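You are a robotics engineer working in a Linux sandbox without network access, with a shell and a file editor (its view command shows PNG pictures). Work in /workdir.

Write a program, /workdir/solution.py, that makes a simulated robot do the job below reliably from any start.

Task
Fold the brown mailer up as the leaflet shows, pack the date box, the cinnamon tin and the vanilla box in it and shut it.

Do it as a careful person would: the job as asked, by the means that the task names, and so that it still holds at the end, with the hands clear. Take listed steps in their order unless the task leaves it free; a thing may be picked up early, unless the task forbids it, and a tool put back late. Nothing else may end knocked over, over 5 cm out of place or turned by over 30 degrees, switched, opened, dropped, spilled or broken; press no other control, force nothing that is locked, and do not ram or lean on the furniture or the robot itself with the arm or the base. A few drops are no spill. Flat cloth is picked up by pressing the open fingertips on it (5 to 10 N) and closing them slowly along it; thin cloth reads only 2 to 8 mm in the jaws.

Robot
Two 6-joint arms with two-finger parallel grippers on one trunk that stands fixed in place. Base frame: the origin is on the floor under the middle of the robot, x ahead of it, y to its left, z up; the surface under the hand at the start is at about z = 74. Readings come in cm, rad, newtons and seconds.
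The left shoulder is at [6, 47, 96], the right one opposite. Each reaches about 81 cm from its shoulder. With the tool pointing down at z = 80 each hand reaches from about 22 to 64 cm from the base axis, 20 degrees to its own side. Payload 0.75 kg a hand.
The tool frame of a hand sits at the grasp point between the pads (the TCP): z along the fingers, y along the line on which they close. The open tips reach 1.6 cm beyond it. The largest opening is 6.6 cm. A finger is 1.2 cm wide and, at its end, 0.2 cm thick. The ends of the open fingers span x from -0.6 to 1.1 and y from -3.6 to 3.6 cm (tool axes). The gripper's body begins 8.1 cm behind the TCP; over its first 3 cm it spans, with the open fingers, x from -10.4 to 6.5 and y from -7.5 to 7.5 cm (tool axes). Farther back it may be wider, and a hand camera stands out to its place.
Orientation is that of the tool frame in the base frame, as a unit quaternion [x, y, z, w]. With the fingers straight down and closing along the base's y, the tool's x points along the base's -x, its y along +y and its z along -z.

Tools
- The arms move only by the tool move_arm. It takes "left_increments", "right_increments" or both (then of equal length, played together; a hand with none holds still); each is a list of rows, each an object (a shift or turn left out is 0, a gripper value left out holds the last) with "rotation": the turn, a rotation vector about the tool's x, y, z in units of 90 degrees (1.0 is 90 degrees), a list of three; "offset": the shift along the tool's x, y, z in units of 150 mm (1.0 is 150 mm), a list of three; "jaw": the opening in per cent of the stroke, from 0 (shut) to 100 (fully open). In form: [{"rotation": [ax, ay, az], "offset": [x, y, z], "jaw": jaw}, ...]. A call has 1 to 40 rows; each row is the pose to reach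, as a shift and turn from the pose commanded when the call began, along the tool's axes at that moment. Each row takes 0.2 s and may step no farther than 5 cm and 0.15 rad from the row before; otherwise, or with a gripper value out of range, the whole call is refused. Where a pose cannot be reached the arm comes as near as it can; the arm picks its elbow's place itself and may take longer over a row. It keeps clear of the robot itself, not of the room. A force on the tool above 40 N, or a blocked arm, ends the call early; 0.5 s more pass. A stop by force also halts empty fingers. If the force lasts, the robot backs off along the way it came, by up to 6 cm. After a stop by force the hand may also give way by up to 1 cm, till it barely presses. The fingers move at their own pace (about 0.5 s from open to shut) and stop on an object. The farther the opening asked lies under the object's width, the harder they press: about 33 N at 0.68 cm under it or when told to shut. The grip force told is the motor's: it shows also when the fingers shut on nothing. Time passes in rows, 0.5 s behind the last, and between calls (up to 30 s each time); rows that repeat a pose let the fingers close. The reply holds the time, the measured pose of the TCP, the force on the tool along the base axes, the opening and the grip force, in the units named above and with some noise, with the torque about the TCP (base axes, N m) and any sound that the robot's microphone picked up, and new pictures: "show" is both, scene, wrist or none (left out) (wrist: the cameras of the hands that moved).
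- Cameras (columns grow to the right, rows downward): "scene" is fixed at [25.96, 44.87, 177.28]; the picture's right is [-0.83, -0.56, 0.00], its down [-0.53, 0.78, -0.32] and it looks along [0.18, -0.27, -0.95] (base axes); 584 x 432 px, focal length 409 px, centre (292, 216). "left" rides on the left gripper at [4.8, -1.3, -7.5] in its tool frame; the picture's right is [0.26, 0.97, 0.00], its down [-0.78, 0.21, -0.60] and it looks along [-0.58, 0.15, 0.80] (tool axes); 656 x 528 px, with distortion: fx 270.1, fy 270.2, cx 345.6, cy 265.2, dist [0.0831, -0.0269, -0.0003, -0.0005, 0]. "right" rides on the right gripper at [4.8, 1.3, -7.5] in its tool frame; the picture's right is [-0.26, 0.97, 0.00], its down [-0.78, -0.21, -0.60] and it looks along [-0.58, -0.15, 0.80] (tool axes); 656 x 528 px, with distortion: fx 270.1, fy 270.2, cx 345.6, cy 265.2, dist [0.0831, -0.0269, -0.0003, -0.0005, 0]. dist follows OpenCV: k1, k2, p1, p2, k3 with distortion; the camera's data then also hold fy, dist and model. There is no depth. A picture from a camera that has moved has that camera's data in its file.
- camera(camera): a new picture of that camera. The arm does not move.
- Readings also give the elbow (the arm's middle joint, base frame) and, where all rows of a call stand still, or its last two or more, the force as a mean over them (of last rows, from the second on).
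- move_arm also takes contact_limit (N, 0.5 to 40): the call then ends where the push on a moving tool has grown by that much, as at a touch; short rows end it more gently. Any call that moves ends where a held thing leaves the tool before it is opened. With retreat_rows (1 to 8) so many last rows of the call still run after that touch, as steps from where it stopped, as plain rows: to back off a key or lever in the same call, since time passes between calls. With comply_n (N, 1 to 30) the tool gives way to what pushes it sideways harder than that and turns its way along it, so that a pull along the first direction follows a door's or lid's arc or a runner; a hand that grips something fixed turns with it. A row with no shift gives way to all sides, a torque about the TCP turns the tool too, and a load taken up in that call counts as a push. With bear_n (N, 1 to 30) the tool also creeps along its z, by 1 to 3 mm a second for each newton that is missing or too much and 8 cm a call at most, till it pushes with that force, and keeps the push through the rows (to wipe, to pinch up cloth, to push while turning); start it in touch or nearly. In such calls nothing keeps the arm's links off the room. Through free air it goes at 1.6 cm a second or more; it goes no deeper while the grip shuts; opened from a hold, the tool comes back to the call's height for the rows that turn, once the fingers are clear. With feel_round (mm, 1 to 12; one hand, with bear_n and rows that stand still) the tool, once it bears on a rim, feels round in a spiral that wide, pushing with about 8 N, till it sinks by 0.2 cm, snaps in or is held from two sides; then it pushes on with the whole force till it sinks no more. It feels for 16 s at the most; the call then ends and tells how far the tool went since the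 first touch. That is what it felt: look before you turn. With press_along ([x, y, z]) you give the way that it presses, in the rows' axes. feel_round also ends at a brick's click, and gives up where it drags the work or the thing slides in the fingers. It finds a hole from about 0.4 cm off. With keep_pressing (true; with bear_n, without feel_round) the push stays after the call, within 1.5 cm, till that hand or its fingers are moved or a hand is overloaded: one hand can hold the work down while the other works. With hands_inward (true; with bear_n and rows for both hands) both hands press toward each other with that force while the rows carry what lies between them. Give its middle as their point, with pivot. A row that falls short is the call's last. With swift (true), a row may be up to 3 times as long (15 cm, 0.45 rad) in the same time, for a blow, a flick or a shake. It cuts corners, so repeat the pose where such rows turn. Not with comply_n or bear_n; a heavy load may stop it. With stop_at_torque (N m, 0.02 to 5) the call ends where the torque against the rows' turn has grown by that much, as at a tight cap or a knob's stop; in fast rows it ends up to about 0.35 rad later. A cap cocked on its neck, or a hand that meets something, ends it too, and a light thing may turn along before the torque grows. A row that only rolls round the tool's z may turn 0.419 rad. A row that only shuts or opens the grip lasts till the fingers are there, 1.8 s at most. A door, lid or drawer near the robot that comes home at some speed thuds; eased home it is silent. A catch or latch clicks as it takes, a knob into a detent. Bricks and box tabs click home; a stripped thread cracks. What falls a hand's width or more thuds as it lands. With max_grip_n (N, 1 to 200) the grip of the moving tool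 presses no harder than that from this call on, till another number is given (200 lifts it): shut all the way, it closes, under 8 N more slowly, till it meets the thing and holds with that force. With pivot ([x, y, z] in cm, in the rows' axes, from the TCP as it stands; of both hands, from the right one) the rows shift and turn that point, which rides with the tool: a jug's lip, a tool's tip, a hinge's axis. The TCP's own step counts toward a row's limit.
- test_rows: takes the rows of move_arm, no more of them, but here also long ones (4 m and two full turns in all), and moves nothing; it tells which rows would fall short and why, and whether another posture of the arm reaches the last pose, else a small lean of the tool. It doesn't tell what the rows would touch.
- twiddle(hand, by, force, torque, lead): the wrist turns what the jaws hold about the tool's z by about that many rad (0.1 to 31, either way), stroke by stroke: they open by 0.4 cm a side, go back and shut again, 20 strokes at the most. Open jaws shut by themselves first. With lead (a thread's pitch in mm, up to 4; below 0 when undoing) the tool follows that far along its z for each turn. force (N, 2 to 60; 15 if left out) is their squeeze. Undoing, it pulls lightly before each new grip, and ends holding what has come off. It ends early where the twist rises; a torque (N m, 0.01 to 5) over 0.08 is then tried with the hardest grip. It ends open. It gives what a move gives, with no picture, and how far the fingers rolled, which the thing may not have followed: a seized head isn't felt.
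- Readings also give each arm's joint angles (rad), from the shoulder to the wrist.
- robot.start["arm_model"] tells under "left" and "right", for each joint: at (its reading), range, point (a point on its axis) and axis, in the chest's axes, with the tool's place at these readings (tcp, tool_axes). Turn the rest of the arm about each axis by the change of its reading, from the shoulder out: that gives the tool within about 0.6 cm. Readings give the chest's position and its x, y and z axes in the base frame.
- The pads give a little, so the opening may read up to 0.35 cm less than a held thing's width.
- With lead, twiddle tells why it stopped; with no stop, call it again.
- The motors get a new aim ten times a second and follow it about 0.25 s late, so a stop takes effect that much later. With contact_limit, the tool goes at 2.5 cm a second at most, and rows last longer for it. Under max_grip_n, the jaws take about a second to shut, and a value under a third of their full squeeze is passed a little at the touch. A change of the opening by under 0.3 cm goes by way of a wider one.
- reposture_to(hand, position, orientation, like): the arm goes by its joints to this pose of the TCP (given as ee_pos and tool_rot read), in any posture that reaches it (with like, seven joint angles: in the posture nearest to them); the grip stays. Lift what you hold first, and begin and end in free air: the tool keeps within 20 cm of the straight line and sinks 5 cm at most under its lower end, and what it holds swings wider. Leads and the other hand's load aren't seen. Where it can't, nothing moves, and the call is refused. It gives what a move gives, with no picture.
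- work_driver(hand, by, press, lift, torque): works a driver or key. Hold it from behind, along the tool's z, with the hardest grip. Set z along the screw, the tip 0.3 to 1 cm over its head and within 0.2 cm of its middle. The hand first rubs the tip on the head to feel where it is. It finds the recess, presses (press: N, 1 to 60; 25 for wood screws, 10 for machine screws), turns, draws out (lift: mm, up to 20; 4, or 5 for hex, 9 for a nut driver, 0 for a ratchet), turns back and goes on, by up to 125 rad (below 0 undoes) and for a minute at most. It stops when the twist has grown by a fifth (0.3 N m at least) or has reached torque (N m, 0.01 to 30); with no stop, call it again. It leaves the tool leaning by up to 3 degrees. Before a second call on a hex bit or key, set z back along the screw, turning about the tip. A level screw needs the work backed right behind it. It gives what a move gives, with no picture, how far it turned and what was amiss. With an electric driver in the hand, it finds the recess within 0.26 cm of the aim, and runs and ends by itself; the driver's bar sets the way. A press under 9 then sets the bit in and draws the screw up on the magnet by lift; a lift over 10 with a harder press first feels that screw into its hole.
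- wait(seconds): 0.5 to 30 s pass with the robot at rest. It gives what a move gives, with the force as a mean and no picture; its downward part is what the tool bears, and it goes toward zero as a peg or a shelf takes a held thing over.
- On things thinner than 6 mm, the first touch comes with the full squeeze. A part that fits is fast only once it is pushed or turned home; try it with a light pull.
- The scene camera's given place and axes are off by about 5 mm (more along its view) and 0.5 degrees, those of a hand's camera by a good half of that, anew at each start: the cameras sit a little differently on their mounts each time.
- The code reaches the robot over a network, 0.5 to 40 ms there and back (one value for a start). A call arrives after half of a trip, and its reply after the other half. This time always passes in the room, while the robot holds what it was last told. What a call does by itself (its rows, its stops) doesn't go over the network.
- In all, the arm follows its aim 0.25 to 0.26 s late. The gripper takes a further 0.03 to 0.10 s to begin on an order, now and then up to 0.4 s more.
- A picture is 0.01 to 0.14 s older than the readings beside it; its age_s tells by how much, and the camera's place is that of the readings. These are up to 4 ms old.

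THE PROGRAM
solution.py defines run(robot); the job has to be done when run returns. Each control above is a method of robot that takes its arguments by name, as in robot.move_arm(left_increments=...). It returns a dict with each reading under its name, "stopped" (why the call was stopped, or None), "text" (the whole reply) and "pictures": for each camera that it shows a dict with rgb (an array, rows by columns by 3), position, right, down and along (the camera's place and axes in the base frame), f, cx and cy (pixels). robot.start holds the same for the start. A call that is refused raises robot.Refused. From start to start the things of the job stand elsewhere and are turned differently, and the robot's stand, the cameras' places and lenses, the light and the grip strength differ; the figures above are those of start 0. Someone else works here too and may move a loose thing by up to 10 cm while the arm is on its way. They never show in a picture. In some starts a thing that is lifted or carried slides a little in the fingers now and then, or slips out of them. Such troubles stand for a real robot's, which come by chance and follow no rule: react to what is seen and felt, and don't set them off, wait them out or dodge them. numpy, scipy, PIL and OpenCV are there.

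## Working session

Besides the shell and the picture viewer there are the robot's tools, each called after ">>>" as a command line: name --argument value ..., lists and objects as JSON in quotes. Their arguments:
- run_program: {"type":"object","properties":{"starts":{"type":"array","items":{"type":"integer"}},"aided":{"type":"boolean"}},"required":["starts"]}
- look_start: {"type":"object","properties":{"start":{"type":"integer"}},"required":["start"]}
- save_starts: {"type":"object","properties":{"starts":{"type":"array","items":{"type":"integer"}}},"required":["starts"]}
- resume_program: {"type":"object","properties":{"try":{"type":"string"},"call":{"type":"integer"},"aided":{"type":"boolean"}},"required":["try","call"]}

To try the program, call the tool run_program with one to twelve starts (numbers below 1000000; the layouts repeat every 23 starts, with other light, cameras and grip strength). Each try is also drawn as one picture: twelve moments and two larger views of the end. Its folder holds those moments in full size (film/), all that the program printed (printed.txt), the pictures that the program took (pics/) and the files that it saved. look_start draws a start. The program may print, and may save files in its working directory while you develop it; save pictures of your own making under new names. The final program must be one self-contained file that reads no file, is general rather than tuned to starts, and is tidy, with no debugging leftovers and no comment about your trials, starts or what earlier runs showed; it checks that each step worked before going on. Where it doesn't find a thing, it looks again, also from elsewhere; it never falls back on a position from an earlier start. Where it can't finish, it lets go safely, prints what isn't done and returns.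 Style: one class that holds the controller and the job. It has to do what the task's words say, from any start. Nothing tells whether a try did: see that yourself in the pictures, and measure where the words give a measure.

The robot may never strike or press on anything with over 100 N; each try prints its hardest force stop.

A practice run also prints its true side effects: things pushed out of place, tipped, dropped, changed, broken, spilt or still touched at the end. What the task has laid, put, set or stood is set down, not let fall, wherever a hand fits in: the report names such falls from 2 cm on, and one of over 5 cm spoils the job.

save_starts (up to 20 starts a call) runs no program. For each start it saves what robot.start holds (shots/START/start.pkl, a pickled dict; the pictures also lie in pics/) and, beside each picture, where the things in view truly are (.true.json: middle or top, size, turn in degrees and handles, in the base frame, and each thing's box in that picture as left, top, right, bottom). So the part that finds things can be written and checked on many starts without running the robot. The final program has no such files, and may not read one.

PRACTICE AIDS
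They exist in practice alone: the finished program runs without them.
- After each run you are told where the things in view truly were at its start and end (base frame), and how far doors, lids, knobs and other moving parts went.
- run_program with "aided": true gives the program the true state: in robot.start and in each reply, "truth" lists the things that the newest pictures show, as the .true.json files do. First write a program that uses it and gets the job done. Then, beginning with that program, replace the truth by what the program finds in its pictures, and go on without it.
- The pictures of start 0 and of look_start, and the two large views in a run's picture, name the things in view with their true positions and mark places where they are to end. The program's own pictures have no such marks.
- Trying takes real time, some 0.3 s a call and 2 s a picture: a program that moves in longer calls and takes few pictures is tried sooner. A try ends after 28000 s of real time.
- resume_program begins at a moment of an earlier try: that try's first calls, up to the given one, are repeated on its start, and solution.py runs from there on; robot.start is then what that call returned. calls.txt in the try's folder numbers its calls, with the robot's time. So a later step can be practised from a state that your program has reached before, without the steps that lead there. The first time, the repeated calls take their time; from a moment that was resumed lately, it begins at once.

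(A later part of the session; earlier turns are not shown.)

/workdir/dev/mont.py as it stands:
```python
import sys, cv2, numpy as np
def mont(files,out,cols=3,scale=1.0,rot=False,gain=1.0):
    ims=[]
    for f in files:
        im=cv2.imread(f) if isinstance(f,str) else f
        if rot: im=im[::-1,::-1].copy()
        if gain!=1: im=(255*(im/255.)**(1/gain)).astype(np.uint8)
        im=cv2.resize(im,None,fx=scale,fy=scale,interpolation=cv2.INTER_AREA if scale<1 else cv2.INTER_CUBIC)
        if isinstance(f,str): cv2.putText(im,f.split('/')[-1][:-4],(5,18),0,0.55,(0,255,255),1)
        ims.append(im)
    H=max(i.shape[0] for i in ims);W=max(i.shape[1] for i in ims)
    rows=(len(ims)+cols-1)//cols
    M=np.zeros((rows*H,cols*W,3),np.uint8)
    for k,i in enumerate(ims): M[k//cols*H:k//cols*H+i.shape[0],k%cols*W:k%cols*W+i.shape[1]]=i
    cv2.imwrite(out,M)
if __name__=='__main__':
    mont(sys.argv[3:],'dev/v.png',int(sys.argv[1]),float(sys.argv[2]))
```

>>> resume_program --try "runs/070_start72" --call 200 --aided true

```text
start 72: the program ran to its end; ended at 456 s after 76 calls; force stops 0; side effects: kit box front is still touched; picture: runs/078_start72/film.png
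truly, at the start (base frame, cm): brown mailer middle [27.9, 23.3, 74.1], turned -86.0 degrees; date box middle [44.2, -33.7, 76.4], turned -3.0 degrees; brown mailer inside top [28.3, 23.3, 74.3], turned -86.0 degrees; cinnamon tin middle [44.2, -25.2, 76.4], turned 0.0 degrees; vanilla box middle [44.2, -17.5, 76.4], turned 3.0 degrees; brown mailer right back ear middle [38.3, 11.2, 74.1], turned to 0.0 degrees (shut 90.0, open 0.0); brown mailer right outer wall middle [28.8, 9.3, 74.1], turned to 0.0 degrees (shut 90.0, open 0.0); brown mailer right wall top middle [29.0, 5.3, 74.1], turned to 0.0 degrees (shut 90.0, open 0.0); brown mailer right inner wall middle [29.3, 1.4, 74.1], turned to 0.0 degrees (shut 90.0, open 0.0); brown mailer back wall middle [37.7, 23.9, 74.1], turned to -0.0 degrees (shut 90.0, open 0.0); brown mailer right lid wing middle [48.0, 12.6, 74.1], turned to 0.0 degrees (shut 90.0, open 0.0); brown mailer right front ear middle [19.0, 9.9, 74.1], turned to -0.0 degrees (shut 90.0, open 0.0); goods board middle [44.2, -25.7, 74.8], turned 0.0 degrees; brown mailer lid middle [47.3, 24.5, 74.1], turned to -0.0 degrees (shut 90.0, open 0.0); brown mailer front wall middle [18.1, 22.6, 74.1], turned to 0.0 degrees (shut 90.0, open 0.0); brown mailer left back ear middle [36.7, 36.6, 74.1], turned to 0.0 degrees (shut 90.0, open 0.0)
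truly, at the end (base frame, cm): brown mailer middle [38.5, 20.8, 74.1], turned -91.0 degrees; date box middle [44.2, -33.7, 76.4], turned -3.0 degrees; brown mailer inside top [38.9, 20.8, 74.3], turned -91.0 degrees; cinnamon tin middle [44.2, -25.2, 76.4], turned 0.0 degrees; vanilla box middle [44.2, -17.5, 76.4], turned 3.0 degrees; brown mailer right front ear middle [32.1, 8.2, 77.7], turned to 0.7 degrees (shut 90.0, open 0.0); brown mailer front wall middle [32.3, 20.9, 77.8], turned to 88.8 degrees (shut 90.0, open 0.0); brown mailer right outer wall middle [38.2, 6.8, 74.2], turned to 0.4 degrees (shut 90.0, open 0.0); brown mailer right wall top middle [38.2, 2.8, 74.2], turned to -0.2 degrees (shut 90.0, open 0.0); brown mailer right back ear middle [45.4, 8.0, 77.6], turned to -14.7 degrees (shut 90.0, open 0.0); brown mailer back wall middle [45.0, 20.7, 77.8], turned to 84.7 degrees (shut 90.0, open 0.0); brown mailer right lid wing middle [45.8, 8.8, 87.4], turned to 0.9 degrees (shut 90.0, open 0.0); brown mailer right inner wall middle [38.1, -1.1, 74.2], turned to -0.1 degrees (shut 90.0, open 0.0); brown mailer lid middle [46.0, 20.7, 87.4], turned to -1.6 degrees (shut 90.0, open 0.0); brown mailer left inner wall middle [38.7, 30.5, 78.0], turned to 98.3 degrees (shut 90.0, open 0.0); brown mailer left wall top middle [38.7, 30.8, 81.5], turned to 81.0 degrees (shut 90.0, open 0.0)
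truly, parts that move: brown mailer right back ear turns from 90 (shut) to 0 (open) degrees: 0 at the start, -14.7 to 0 on the way, -14.7 at the end; brown mailer right outer wall turns from 90 (shut) to 0 (open) degrees: 0 at the start, 0 to 0.5 on the way, 0.4 at the end; brown mailer right wall top turns from 90 (shut) to 0 (open) degrees: 0 at the start, -0.2 to 0 on the way, -0.2 at the end; brown mailer right inner wall turns from 90 (shut) to 0 (open) degrees: 0 at the start, -0.1 to 0 on the way, -0.1 at the end; brown mailer back wall turns from 90 (shut) to 0 (open) degrees: -0 at the start, -0 to 85.6 on the way, 84.7 at the end; brown mailer right lid wing turns from 90 (shut) to 0 (open) degrees: 0 at the start, 0 to 1 on the way, 0.9 at the end; brown mailer right front ear turns from 90 (shut) to 0 (open) degrees: -0 at the start, -0 to 0.8 on the way, 0.7 at the end; brown mailer lid turns from 90 (shut) to 0 (open) degrees: -0 at the start, -1.6 to 0.1 on the way, -1.6 at the end
```

```bash
cd /workdir; cut -c1-200 runs/078_start72/log.txt | sed 's/ floor\[.*//' | grep -v "right_back .*moved"
```

```text
   [202] experiment (38.6 20.7 -91) moved [0.4 0.4 0. ] [0. 0. 0.] back=82 Louter=43
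   [218] observe_side (38.6 20.8 -90) moved [0. 0. 0.] [0. 0. 0.] 
   [218] side scan [45, 38, 46] {}
   [219] recover (38.6 20.8 -90) moved [0. 0. 0.] [0. 0. 0.] front=90 back=84 Rbackear=-12
   [220] t=378.5 peek curled front=90 Rbackear=-15 back=83 Lfrontear=95 Lbackear=88
   [222] hold_front (38.6 20.8 -90) moved [0. 0. 0.] [0. 0. 0.] 
   [249] {'Louter': 45, 'Ltop': 42, 'Linner': 42} l tip [-13.4  -1.6   6.3] err [-0.2 -0.1 -0.1] F [-1.   0.9 -0.8] w 5.19
   [250] {'Louter': 56, 'Ltop': 42, 'Linner': 42} l tip [-12.   -1.5   6.8] err [-0.  -0.  -0.1] F [-0.5  0.4 -2.7] w 5.19
   [251] {'Louter': 68, 'Ltop': 42, 'Linner': 42} l tip [-10.8  -1.5   7. ] err [-0.1 -0.  -0.1] F [-1.5 -0.4 -0.2] w 5.19
   [252] {'Louter': 79, 'Ltop': 42, 'Linner': 42} l tip [-9.3 -1.5  6.9] err [-0.  -0.  -0.1] F [-0.8 -0.4 -2. ] w 5.19
   [253] {'Louter': 90, 'Ltop': 42, 'Linner': 42} l tip [-8.  -1.5  6.7] err [-0.1 -0.  -0. ] F [-2.2 -2.   0.8] w 5.21
   [254] {'Louter': 90, 'Ltop': 46, 'Linner': 46} l tip [-8.  -1.5  6.7] err [-0.  0.  0.] F [-1.9 -2.4  1.6] w 5.19
   [255] {'Louter': 90, 'Ltop': 50, 'Linner': 50} l tip [-8.  -1.5  6.7] err [-0.  0.  0.] F [-1.7 -1.8  0.7] w 5.22
   [256] {'Louter': 90, 'Ltop': 54, 'Linner': 54} l tip [-8.  -1.5  6.7] err [-0.  0.  0.] F [-1.4 -3.1  1.2] w 5.22
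   [257] {'Louter': 90, 'Ltop': 58, 'Linner': 58} l tip [-8.1 -1.4  6.1] err [0.  0.1 0.1] F [-1.6 -2.5  1.5] w 5.02
   [258] {'Louter': 90, 'Ltop': 62, 'Linner': 62} l tip [-8.2 -1.5  5.6] err [0.1 0.  0.2] F [0.5 1.  3.1] w 4.74
   [259] {'Louter': 90, 'Ltop': 66, 'Linner': 66} l tip [-8.4 -1.5  4.9] err [ 0.1 -0.   0.1] F [ 0.4 -0.5  2.9] w 4.48
   [260] {'Louter': 90, 'Ltop': 70, 'Linner': 70} l tip [-8.7 -1.5  4.4] err [-0.1  0.   0. ] F [0.9 0.1 1.4] w 3.98
   [265] heard: click, click
   [266] rolled: clicks 2 l tip [-10.   -1.3   3.6] err [0.  0.2 0. ] F [ 1.2  4.4 -0.1] w 0.86
   [274] observe_side (38.5 20.9 -91) moved [0. 0. 0.] [0. 0. 0.]   ERR [0.1 0.  0. ] [0. 0. 0.] Lfrontear 90 not 97
   [274] side scan [90, 81, 99] {'left inner wall': 98.3}
   [276] t=447.5 peek rolled front=89 Rbackear=-15 back=85 Lfrontear=90 Linner=98
```

```bash
cd /workdir; grep -v "^==\|touch_down\| begin " runs/070_start71/log.txt | cut -c1-210; echo; grep -v "^==\|touch_down\| begin " runs/070_start78/log.txt | cut -c1-210 | head -22; for s in 69 70 72 73 75 76 77 79 80 82; do grep "crease_back\|rock_back" runs/070_start$s/log.txt | cut -c1-170 | sed "s/^/$s/"; done
```

```text
   [58] _reached (39.5 23.0 -65) moved [-0.1  0.   0. ] [0. 0. 0.] 
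   [68] scoop_ear (39.5 23.0 -65) moved [0. 0. 0.] [0. 0. 0.] 
   [87] ploughed 22 l tip [-13.5  11.3   5.7] err [-0.1  0.  -0.2] F [ 0.9  3.1 -1.2] w 6.58
   [88] scoop_ear (39.6 22.6 -64) moved [ 0.5 -0.2  0. ] [0. 0. 1.]   ERR [ 0.1 -0.1 -0.1] [0. 0. 0.] Lbackear 16 not 22
   [101] crease_back (42.2 26.7 -101) moved [-0.6  1.   0.3] [-3.  0.  8.] back=90  ERR [0.  0.  0.2] [-4.  0.  0.] Lbackear -9 not 0
   [110] creased 176 l tip [-10.4   2.    2.8] err [0.1 0.6 1.1] F [ 1.6 -3.2 31.6] w 0.45
   [116] crease_back (40.4 27.7 -105) moved [-0.7 -1.9  3.3] [25. -4. -3.] back=66  ERR [-0.2 -1.2  2.5] [25.  0.  2.] back 92 not 66 Lwing 8 not 0
!! [116] t=162 the back wall up: the mailer has no clear way (crease_back>carry)
   [129] recover (41.5 25.0 -96) moved [2.5 2.2 0. ] [0. 0. 8.] front=0 back=76 Lbackear=-12 Rbackear=-34  ERR [ 0.1  0.1 -0.1] [0. 1. 0.] Lwing 6 not 0
   [139] crease_back (42.5 24.8 -97) moved [1.2 1.9 0.3] [ 1.  1. 12.] back=88  ERR [0.2 0.  0.2] [1. 1. 0.] Lbackear -13 not 0 Lwing 6 not 0
!! [144] t=213 the back wall up: the left hand cannot reach (crease_back)
   [154] recover (42.5 24.8 -97) moved [0. 0. 0.] [0. 0. 0.] front=3 back=90 Lbackear=-12 Rbackear=-4  ERR [0.1 0.  0. ] [0. 0. 0.] Lwing 6 not 0
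   [164] crease_back (42.7 24.7 -96) moved [1.1 2.2 1.6] [ 8.  5. 13.] back=82  ERR [ 0.3 -0.1  1.5] [8. 4. 0.] back 89 not 82 Lbackear -14 not 0 Lwing 6 not 0 Rbackear -35 not 0
!! [170] t=251 the back wall up: the left hand cannot reach (crease_back)
   [183] recover (44.9 23.7 -86) moved [0.8 2.3 0. ] [0. 0. 9.] front=-2 back=85 Lbackear=-19 Rbackear=-26  ERR [ 0.1 -0.1  0. ] [0. 0. 0.] Lwing 6 not 0
   [193] crease_back (44.2 23.7 -86) moved [1.6 4.  2.5] [13.  8. 22.] back=84  ERR [ 0.3 -0.4  2.2] [14.  5.  0.] back 89 not 84 Lbackear -30 not -7 Lwing 6 not 0 Rbackear -35 not -26
   [194] STOPPED stopped in row 7 (left hand): the force on the tool passed its limit at 40 N (the readings are from after the stop); the commanded pose is now the measured one
!! [194] t=286 the back wall up: stopped in row 7 (left hand): the force on the tool passed its limit at 40 N (the readings (crease_back)
   [203] recover (45.3 23.6 -87) moved [ 0.4  0.4 -2.6] [-15.  -5.   0.] front=4 back=85 Lbackear=-22 Rbackear=-26  ERR [0.1 0.  0. ] [0. 0. 0.] Lwing 6 not 0
   [213] crease_back (44.3 23.8 -87) moved [1.5 4.  0.3] [ 2.  1. 22.] back=88  ERR [ 0.1 -0.1  0. ] [1. 0. 0.] Lbackear -32 not -10 Lwing 6 not 0 Rbackear -38 not -26
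!! [218] t=321 the back wall up: the left hand cannot reach (crease_back)

   [56] _reached (37.9 31.9 -92) moved [0.  0.1 0. ] [0. 0. 0.] 
   [67] scoop_ear (37.9 31.9 -92) moved [0. 0. 0.] [0. 0. 0.] 
   [84] ploughed 22 l tip [-13.4  11.6   5.8] err [-0.1 -0.   0. ] F [ 0.3 -2.8  0.9] w 6.59
   [85] scoop_ear (37.9 31.9 -92) moved [0. 0. 0.] [0. 0. 0.]   ERR [ 0.   0.  -0.1] [0. 0. 0.] Lbackear 16 not 22
   [99] crease_back (40.9 29.7 -109) moved [-1.1 -0.5  0.6] [1. 3. 0.] back=88  ERR [ 0.3 -0.1  0.5] [0. 3. 0.] 
   [110] creased 176 l tip [-11.1   3.1   2.9] err [-0.4  0.4  0.9] F [-0.9 -1.1 30.6] w 0.33
   [116] crease_back (42.8 28.8 -105) moved [0.3 2.1 1.1] [ 3. -4.  4.] back=92  ERR [-0.2  0.   0.3] [ 3.  0. -1.] Lbackear -5 not 0
   [124] crease_back (37.0 27.9 -96) moved [-0.1  1.5  0. ] [0. 0. 4.] back=94 Lbackear=-15 Lwing=0 Rbackear=-44
   [133] rock_back (39.1 26.1 -83) moved [1.6 2.3 1. ] [ 5.  3. 13.] back=89  ERR [ 0.2 -0.1  0.7] [5. 3. 0.] Lbackear -4 not 9
   [135] rock_back (42.9 26.0 -71) moved [0.5 1.4 1.1] [ 5. -9.  8.] back=71  ERR [-0.1  0.  -0.1] [-1.  0.  0.] Lbackear 26 not 33 Louter 5 not 0 Rbackear -6 not -15
!! [135] t=200 the left wall locked: the right hand cannot get to its work (lock_side>raise_front>pinch>begin)
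   [145] recover (42.0 25.0 -68) moved [0.6 0.3 0. ] [0. 0. 3.] front=8 back=76 Lbackear=5 Rbackear=-15
   [162] fetch (35.7 28.0 -97) moved [0.  0.2 0. ] [0. 0. 3.] back=81
   [171] rock_back (35.8 27.5 -95) moved [0.4 0.2 0.1] [0. 0. 2.] 
   [173] rock_back (37.9 27.4 -94) moved [0.  0.1 0.1] [ 2. -1.  0.] back=57  ERR [ 0.2  0.1 -1.5] [14. -1. -1.] back 74 not 57 Rbackear -2 not -15
!! [179] t=274 the left wall locked: the front is not in the right hand (lock_side>raise_front>pinch>grip)
   [189] recover (36.1 27.5 -94) moved [0. 0. 0.] [0. 0. 1.] front=4 back=79 Lbackear=7 Rbackear=-12
   [209] fetch (35.5 28.0 -97) moved [0. 0. 0.] [0. 0. 3.] 
   [218] rock_back (35.7 27.6 -95) moved [0.4 0.2 0.2] [-2.  0.  3.] 
   [220] rock_back (39.3 27.3 -93) moved [0.1 0.5 1.8] [-11.  -2.   0.] back=70  ERR [0.1 0.  0. ] [ 0.  0. -1.] Rbackear -2 not -15
   [233] raise_front (36.5 27.7 -93) moved [-0.4  0.1  0. ] [0. 0. 1.] back=74 Lbackear=4 Rbackear=-12
   [235] hold_front (36.5 27.6 -93) moved [0.2 0.  0. ] [0. 0. 0.] 
69   [101] crease_back (41.2 28.7 -115) moved [-1.2 -0.3  0.2] [-2.  0.  0.] back=90  ERR [0.1 0.  0.1] [-2.  0.  0.] 
69   [117] crease_back (41.8 27.8 -111) moved [0.5 0.9 1. ] [ 5. -3.  5.] back=89  ERR [-0.1 -0.1  0.3] [5. 1. 0.] Lbackear -5 not 0
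69   [125] crease_back (36.1 27.8 -109) moved [0.  0.7 0. ] [ 0.  0. -3.] back=91 Lbackear=-13 Lwing=-0 Rbackear=-41
69   [134] rock_back (37.0 26.7 -100) moved [0.8 1.2 0.1] [0. 0. 8.]   ERR [0. 0. 0.] [0. 0. 0.] Lbackear 0 not 9
69   [136] rock_back (40.1 26.4 -99) moved [-0.3  0.5  1.2] [-3. -2.  0.] back=78
70   [106] crease_back (41.3 27.4 -107) moved [-1.  -0.1  0.2] [-2.  0.  2.] back=89  ERR [ 0.1 -0.1  0.1] [-3.  0.  0.] 
70   [122] crease_back (41.9 27.3 -104) moved [-0.1  0.6  0.7] [ 2. -3.  3.] back=93  ERR [-0.2  0.   0. ] [2. 1. 0.] 
70   [130] crease_back (35.7 23.1 -102) moved [-0.1  0.2  0. ] [ 0.  0. -2.] back=93 Lbackear=-12 Lwing=1 Rbackear=-41
70   [140] rock_back (37.8 21.2 -88) moved [1.4 2.4 0.3] [-1. -1. 14.]   ERR [ 0.  -0.1  0.1] [-1.  0.  0.] Lbackear -6 not 9
70   [142] rock_back (41.9 21.1 -81) moved [0.3 1.7 1.5] [ 5. -6.  4.] back=79  ERR [ 0.   0.4 -0.1] [1. 1. 1.] 
72   [108] crease_back (40.6 28.2 -112) moved [-1.5 -0.9  0.1] [-1.  0. -3.] back=89
72   [123] crease_back (42.0 27.1 -104) moved [0.5 1.7 0.5] [ 2. -2.  9.] back=91  ERR [-0.2  0.  -0.2] [2. 2. 0.] Lbackear -5 not 3
72   [131] crease_back (35.7 23.2 -102) moved [-0.2  0.2  0. ] [ 0.  0. -2.] back=92 Lbackear=-8 Lwing=-2 Rbackear=-41  ERR [0. 0. 0.] [1. 0. 0.] Lbackear -15 not -8
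72   [141] rock_back (36.3 22.3 -97) moved [0.7 0.8 0.1] [1. 0. 6.]   ERR [0. 0. 0.] [1. 0. 0.] Lbackear 3 not 9
72   [143] rock_back (40.0 21.9 -90) moved [0.1 1.2 1.3] [ 1. -4.  5.] back=74  ERR [-0.2  0.3  0. ] [0. 1. 1.] Rbackear -7 not -15
73   [104] crease_back (41.6 25.4 -110) moved [-0.6  0.4  0.7] [6. 1. 5.] back=82  ERR [ 0.  -0.2  0.6] [6. 0. 0.] back 87 not 82 Lbackear -5 not 0
73   [120] crease_back (42.8 24.8 -110) moved [0.2 1.3 1. ] [ 4. -3.  0.] back=91  ERR [-0.1  0.   0.3] [4. 1. 0.] 
73   [128] crease_back (36.1 22.2 -104) moved [-2.3  0.3  0. ] [ 0.  0. -4.] back=93 Lbackear=-13 Lwing=2 Rbackear=-39
73   [137] rock_back (35.9 22.0 -105) moved [ 0.3 -0.2  0.5] [ 3. -1. -1.]   ERR [0.  0.1 0.5] [ 3. -1.  0.] 
73   [139] rock_back (38.8 21.2 -101) moved [0.  0.6 0.9] [-1. -3.  1.] back=77  ERR [0.  0.3 0. ] [0. 1. 0.] 
75   [103] crease_back (42.1 26.6 -100) moved [-0.5  1.   0.3] [2. 0. 9.] back=85  ERR [ 0.  -0.1  0.1] [1. 0. 0.] Lbackear -9 not 0
75   [118] crease_back (41.3 26.9 -106) moved [-0.2 -0.9  0.5] [ 0. -3. -6.] back=94  ERR [ 0.1 -0.1  0. ] [0. 0. 0.] Lbackear -3 not -9 Lwing 8 not 0
75   [126] crease_back (36.1 23.5 -99) moved [-0.6  0.5  0. ] [0. 0. 1.] back=94 Lbackear=-15 Lwing=5 Rbackear=-44
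75   [136] rock_back (36.3 23.1 -96) moved [0.4 0.2 0.2] [ 0. -1.  3.] 
75   [138] rock_back (39.4 23.0 -93) moved [-0.3  0.5  1. ] [ 1. -4.  0.] back=78
76   [104] crease_back (40.2 31.9 -116) moved [-2.  -1.5  0.2] [-2.  0. -7.] back=89  ERR [ 0.  -0.1  0.1] [-2.  0.  0.] Lbackear 7 not 0
76   [120] crease_back (41.9 30.0 -104) moved [0.9 2.4 0.5] [ 0. -3. 12.] back=94  ERR [0. 0. 0.] [0. 0. 0.] Lbackear -5 not 7
76   [128] crease_back (34.0 22.6 -104) moved [0.2 0.6 0. ] [0. 0. 2.] back=94 Lbackear=-12 Lwing=2 Rbackear=-39
76   [137] rock_back (33.9 22.4 -104) moved [ 0.3 -0.1  0.5] [ 3. -1.  0.]   ERR [0.  0.  0.3] [ 3.  0. -1.] 
76   [139] rock_back (36.0 22.0 -103) moved [-0.2 -0.2  0.4] [ 1. -2. -1.] back=75
77   [106] crease_back (40.9 27.8 -110) moved [-1.2 -0.6  0.5] [ 2. -1. -1.] back=85  ERR [0.1 0.  0.5] [ 2. -1.  0.] 
77   [121] crease_back (42.6 26.6 -103) moved [0.6 2.1 0.9] [ 5. -2.  7.] back=90  ERR [-0.1  0.   0.2] [5. 1. 0.] Lbackear -6 not 1 Lwing 17 not 0
77   [129] crease_back (37.7 22.7 -94) moved [-0.1  2.3  0. ] [0. 0. 6.] back=92 Lbackear=-13 Lwing=8 Rbackear=-40
77   [140] rock_back (39.8 21.4 -81) moved [1.2 2.1 0.1] [ 0.  0. 13.]   ERR [ 0.   0.1 -0.1] [0. 1. 0.] Lbackear -4 not 9
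77   [142] rock_back (43.7 21.4 -76) moved [0.6 1.  1.6] [-1. -5.  2.] back=77
79   [109] crease_back (41.8 26.6 -103) moved [-0.4  0.7  0.1] [0. 0. 6.] back=88  ERR [ 0.   0.1 -0.1] [-1.  0.  0.] Lbackear -6 not 0
79   [124] crease_back (42.1 26.1 -100) moved [0.5 0.4 0.7] [-1. -3.  3.] back=93  ERR [ 0.  -0.1  0. ] [-1.  1.  0.] Lwing 8 not 0
79   [132] crease_back (36.4 23.5 -98) moved [0.3 0.9 0. ] [0. 0. 2.] back=92 Lbackear=-16 Lwing=8 Rbackear=-39
79   [141] rock_back (37.0 22.9 -93) moved [0.5 0.7 0.5] [4. 0. 5.]   ERR [-0.1  0.   0.4] [4. 0. 0.] Lbackear 4 not 9
79   [143] rock_back (40.2 22.3 -87) moved [0.5 0.6 1.1] [-1. -5.  3.] back=71  ERR [ 0.  -0.1  0.1] [ 0. -1. -1.] Rbackear -3 not -15
80   [107] crease_back (41.1 27.6 -109) moved [-1.1 -0.3  0.1] [-1.  0.  0.] back=88
80   [124] crease_back (42.0 27.5 -105) moved [-0.2  0.9  0.5] [4. 0. 4.] back=90  ERR [-0.2  0.   0. ] [4. 2. 0.] 
80   [132] crease_back (36.2 25.2 -103) moved [-0.3  0.7  0. ] [ 0.  0. -3.] back=92 Lbackear=-12 Lwing=1 Rbackear=-41
80   [142] rock_back (38.0 23.7 -90) moved [1.1 2.1 0.2] [-1.  0. 13.]   ERR [ 0.2 -0.1  0.1] [-1.  1.  0.] Lbackear -4 not 9
80   [144] rock_back (41.9 23.4 -83) moved [0.3 1.5 1.4] [ 3. -5.  5.] back=74  ERR [ 0.   0.4 -0.2] [1. 1. 2.] 
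82   [100] crease_back (40.2 26.3 -93) moved [0.  1.2 0.4] [-2. -1. 10.] back=87  ERR [ 0.  -0.1  0.3] [-3. -1.  0.] Lbackear -10 not 0
82   [117] crease_back (39.8 26.8 -97) moved [-0.5 -0.5  0.9] [-2. -4. -4.] back=97  ERR [-0.1  0.   0.2] [-2.  0.  0.] 
82   [125] crease_back (36.0 22.6 -98) moved [0.3 0.5 0. ] [0. 0. 2.] back=95 Lbackear=-12 Lwing=1 Rbackear=-40  ERR [0. 0. 0.] [1. 0. 0.] Lbackear -18 not -12
82   [135] rock_back (35.9 22.4 -98) moved [ 0.2 -0.1  0.2] [1. 0. 0.] 
82   [137] rock_back (38.6 21.9 -95) moved [0.1 0.5 0.6] [ 3. -3.  1.] back=77  ERR [ 0.   0.3 -0.1] [0. 0. 0.] 
```

```bash
cd /workdir/dev; grep -n "aloft" ../src/*.py harness.py lib.py | cut -c1-170
```

```text
../src/p4_track.py:48:    def fit_mailer(self, view, creases=(), aloft=False):
../src/p4_track.py:50:        have given a little. A mailer that no hand holds may have been moved; one that is aloft may be tilted."""
../src/p4_track.py:53:        start = self.box if aloft else on_table(*footing(self.box))
../src/p4_track.py:59:        spread = np.array([1, 1, 4, 8 * aloft, 4 * aloft] + [6 if name in creases else 2 for name in names])
../src/p4_track.py:99:    def observe(self, *creases, aloft=False):
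../src/p4_track.py:101:        self.assume(self.fit_mailer(self.look("scene"), creases, aloft))
../src/p7_job.py:186:        self.observe("back", aloft=True)
../src/p7_job.py:209:        self.observe("back", aloft=True)
../src/p7_job.py:231:        self.observe(aloft=True)
../src/p7_job.py:236:        self.observe("back", aloft=True)
../src/p7_job.py:282:        self.observe(aloft=True)
harness.py:47:    def fit_mailer(s,view,creases=(),aloft=False):
harness.py:48:        s._ask=(creases,aloft); s.keep(view,s._tag); s._ask=None; B0,F0=s.box,dict(s.folds)
harness.py:49:        st=MailerPacker.fit_mailer(s,view,creases,aloft); D=np.linalg.inv(B0)@st['box']
lib.py:92:        if not k.get('aloft'): s.box=on_table(*footing(s.box))
```

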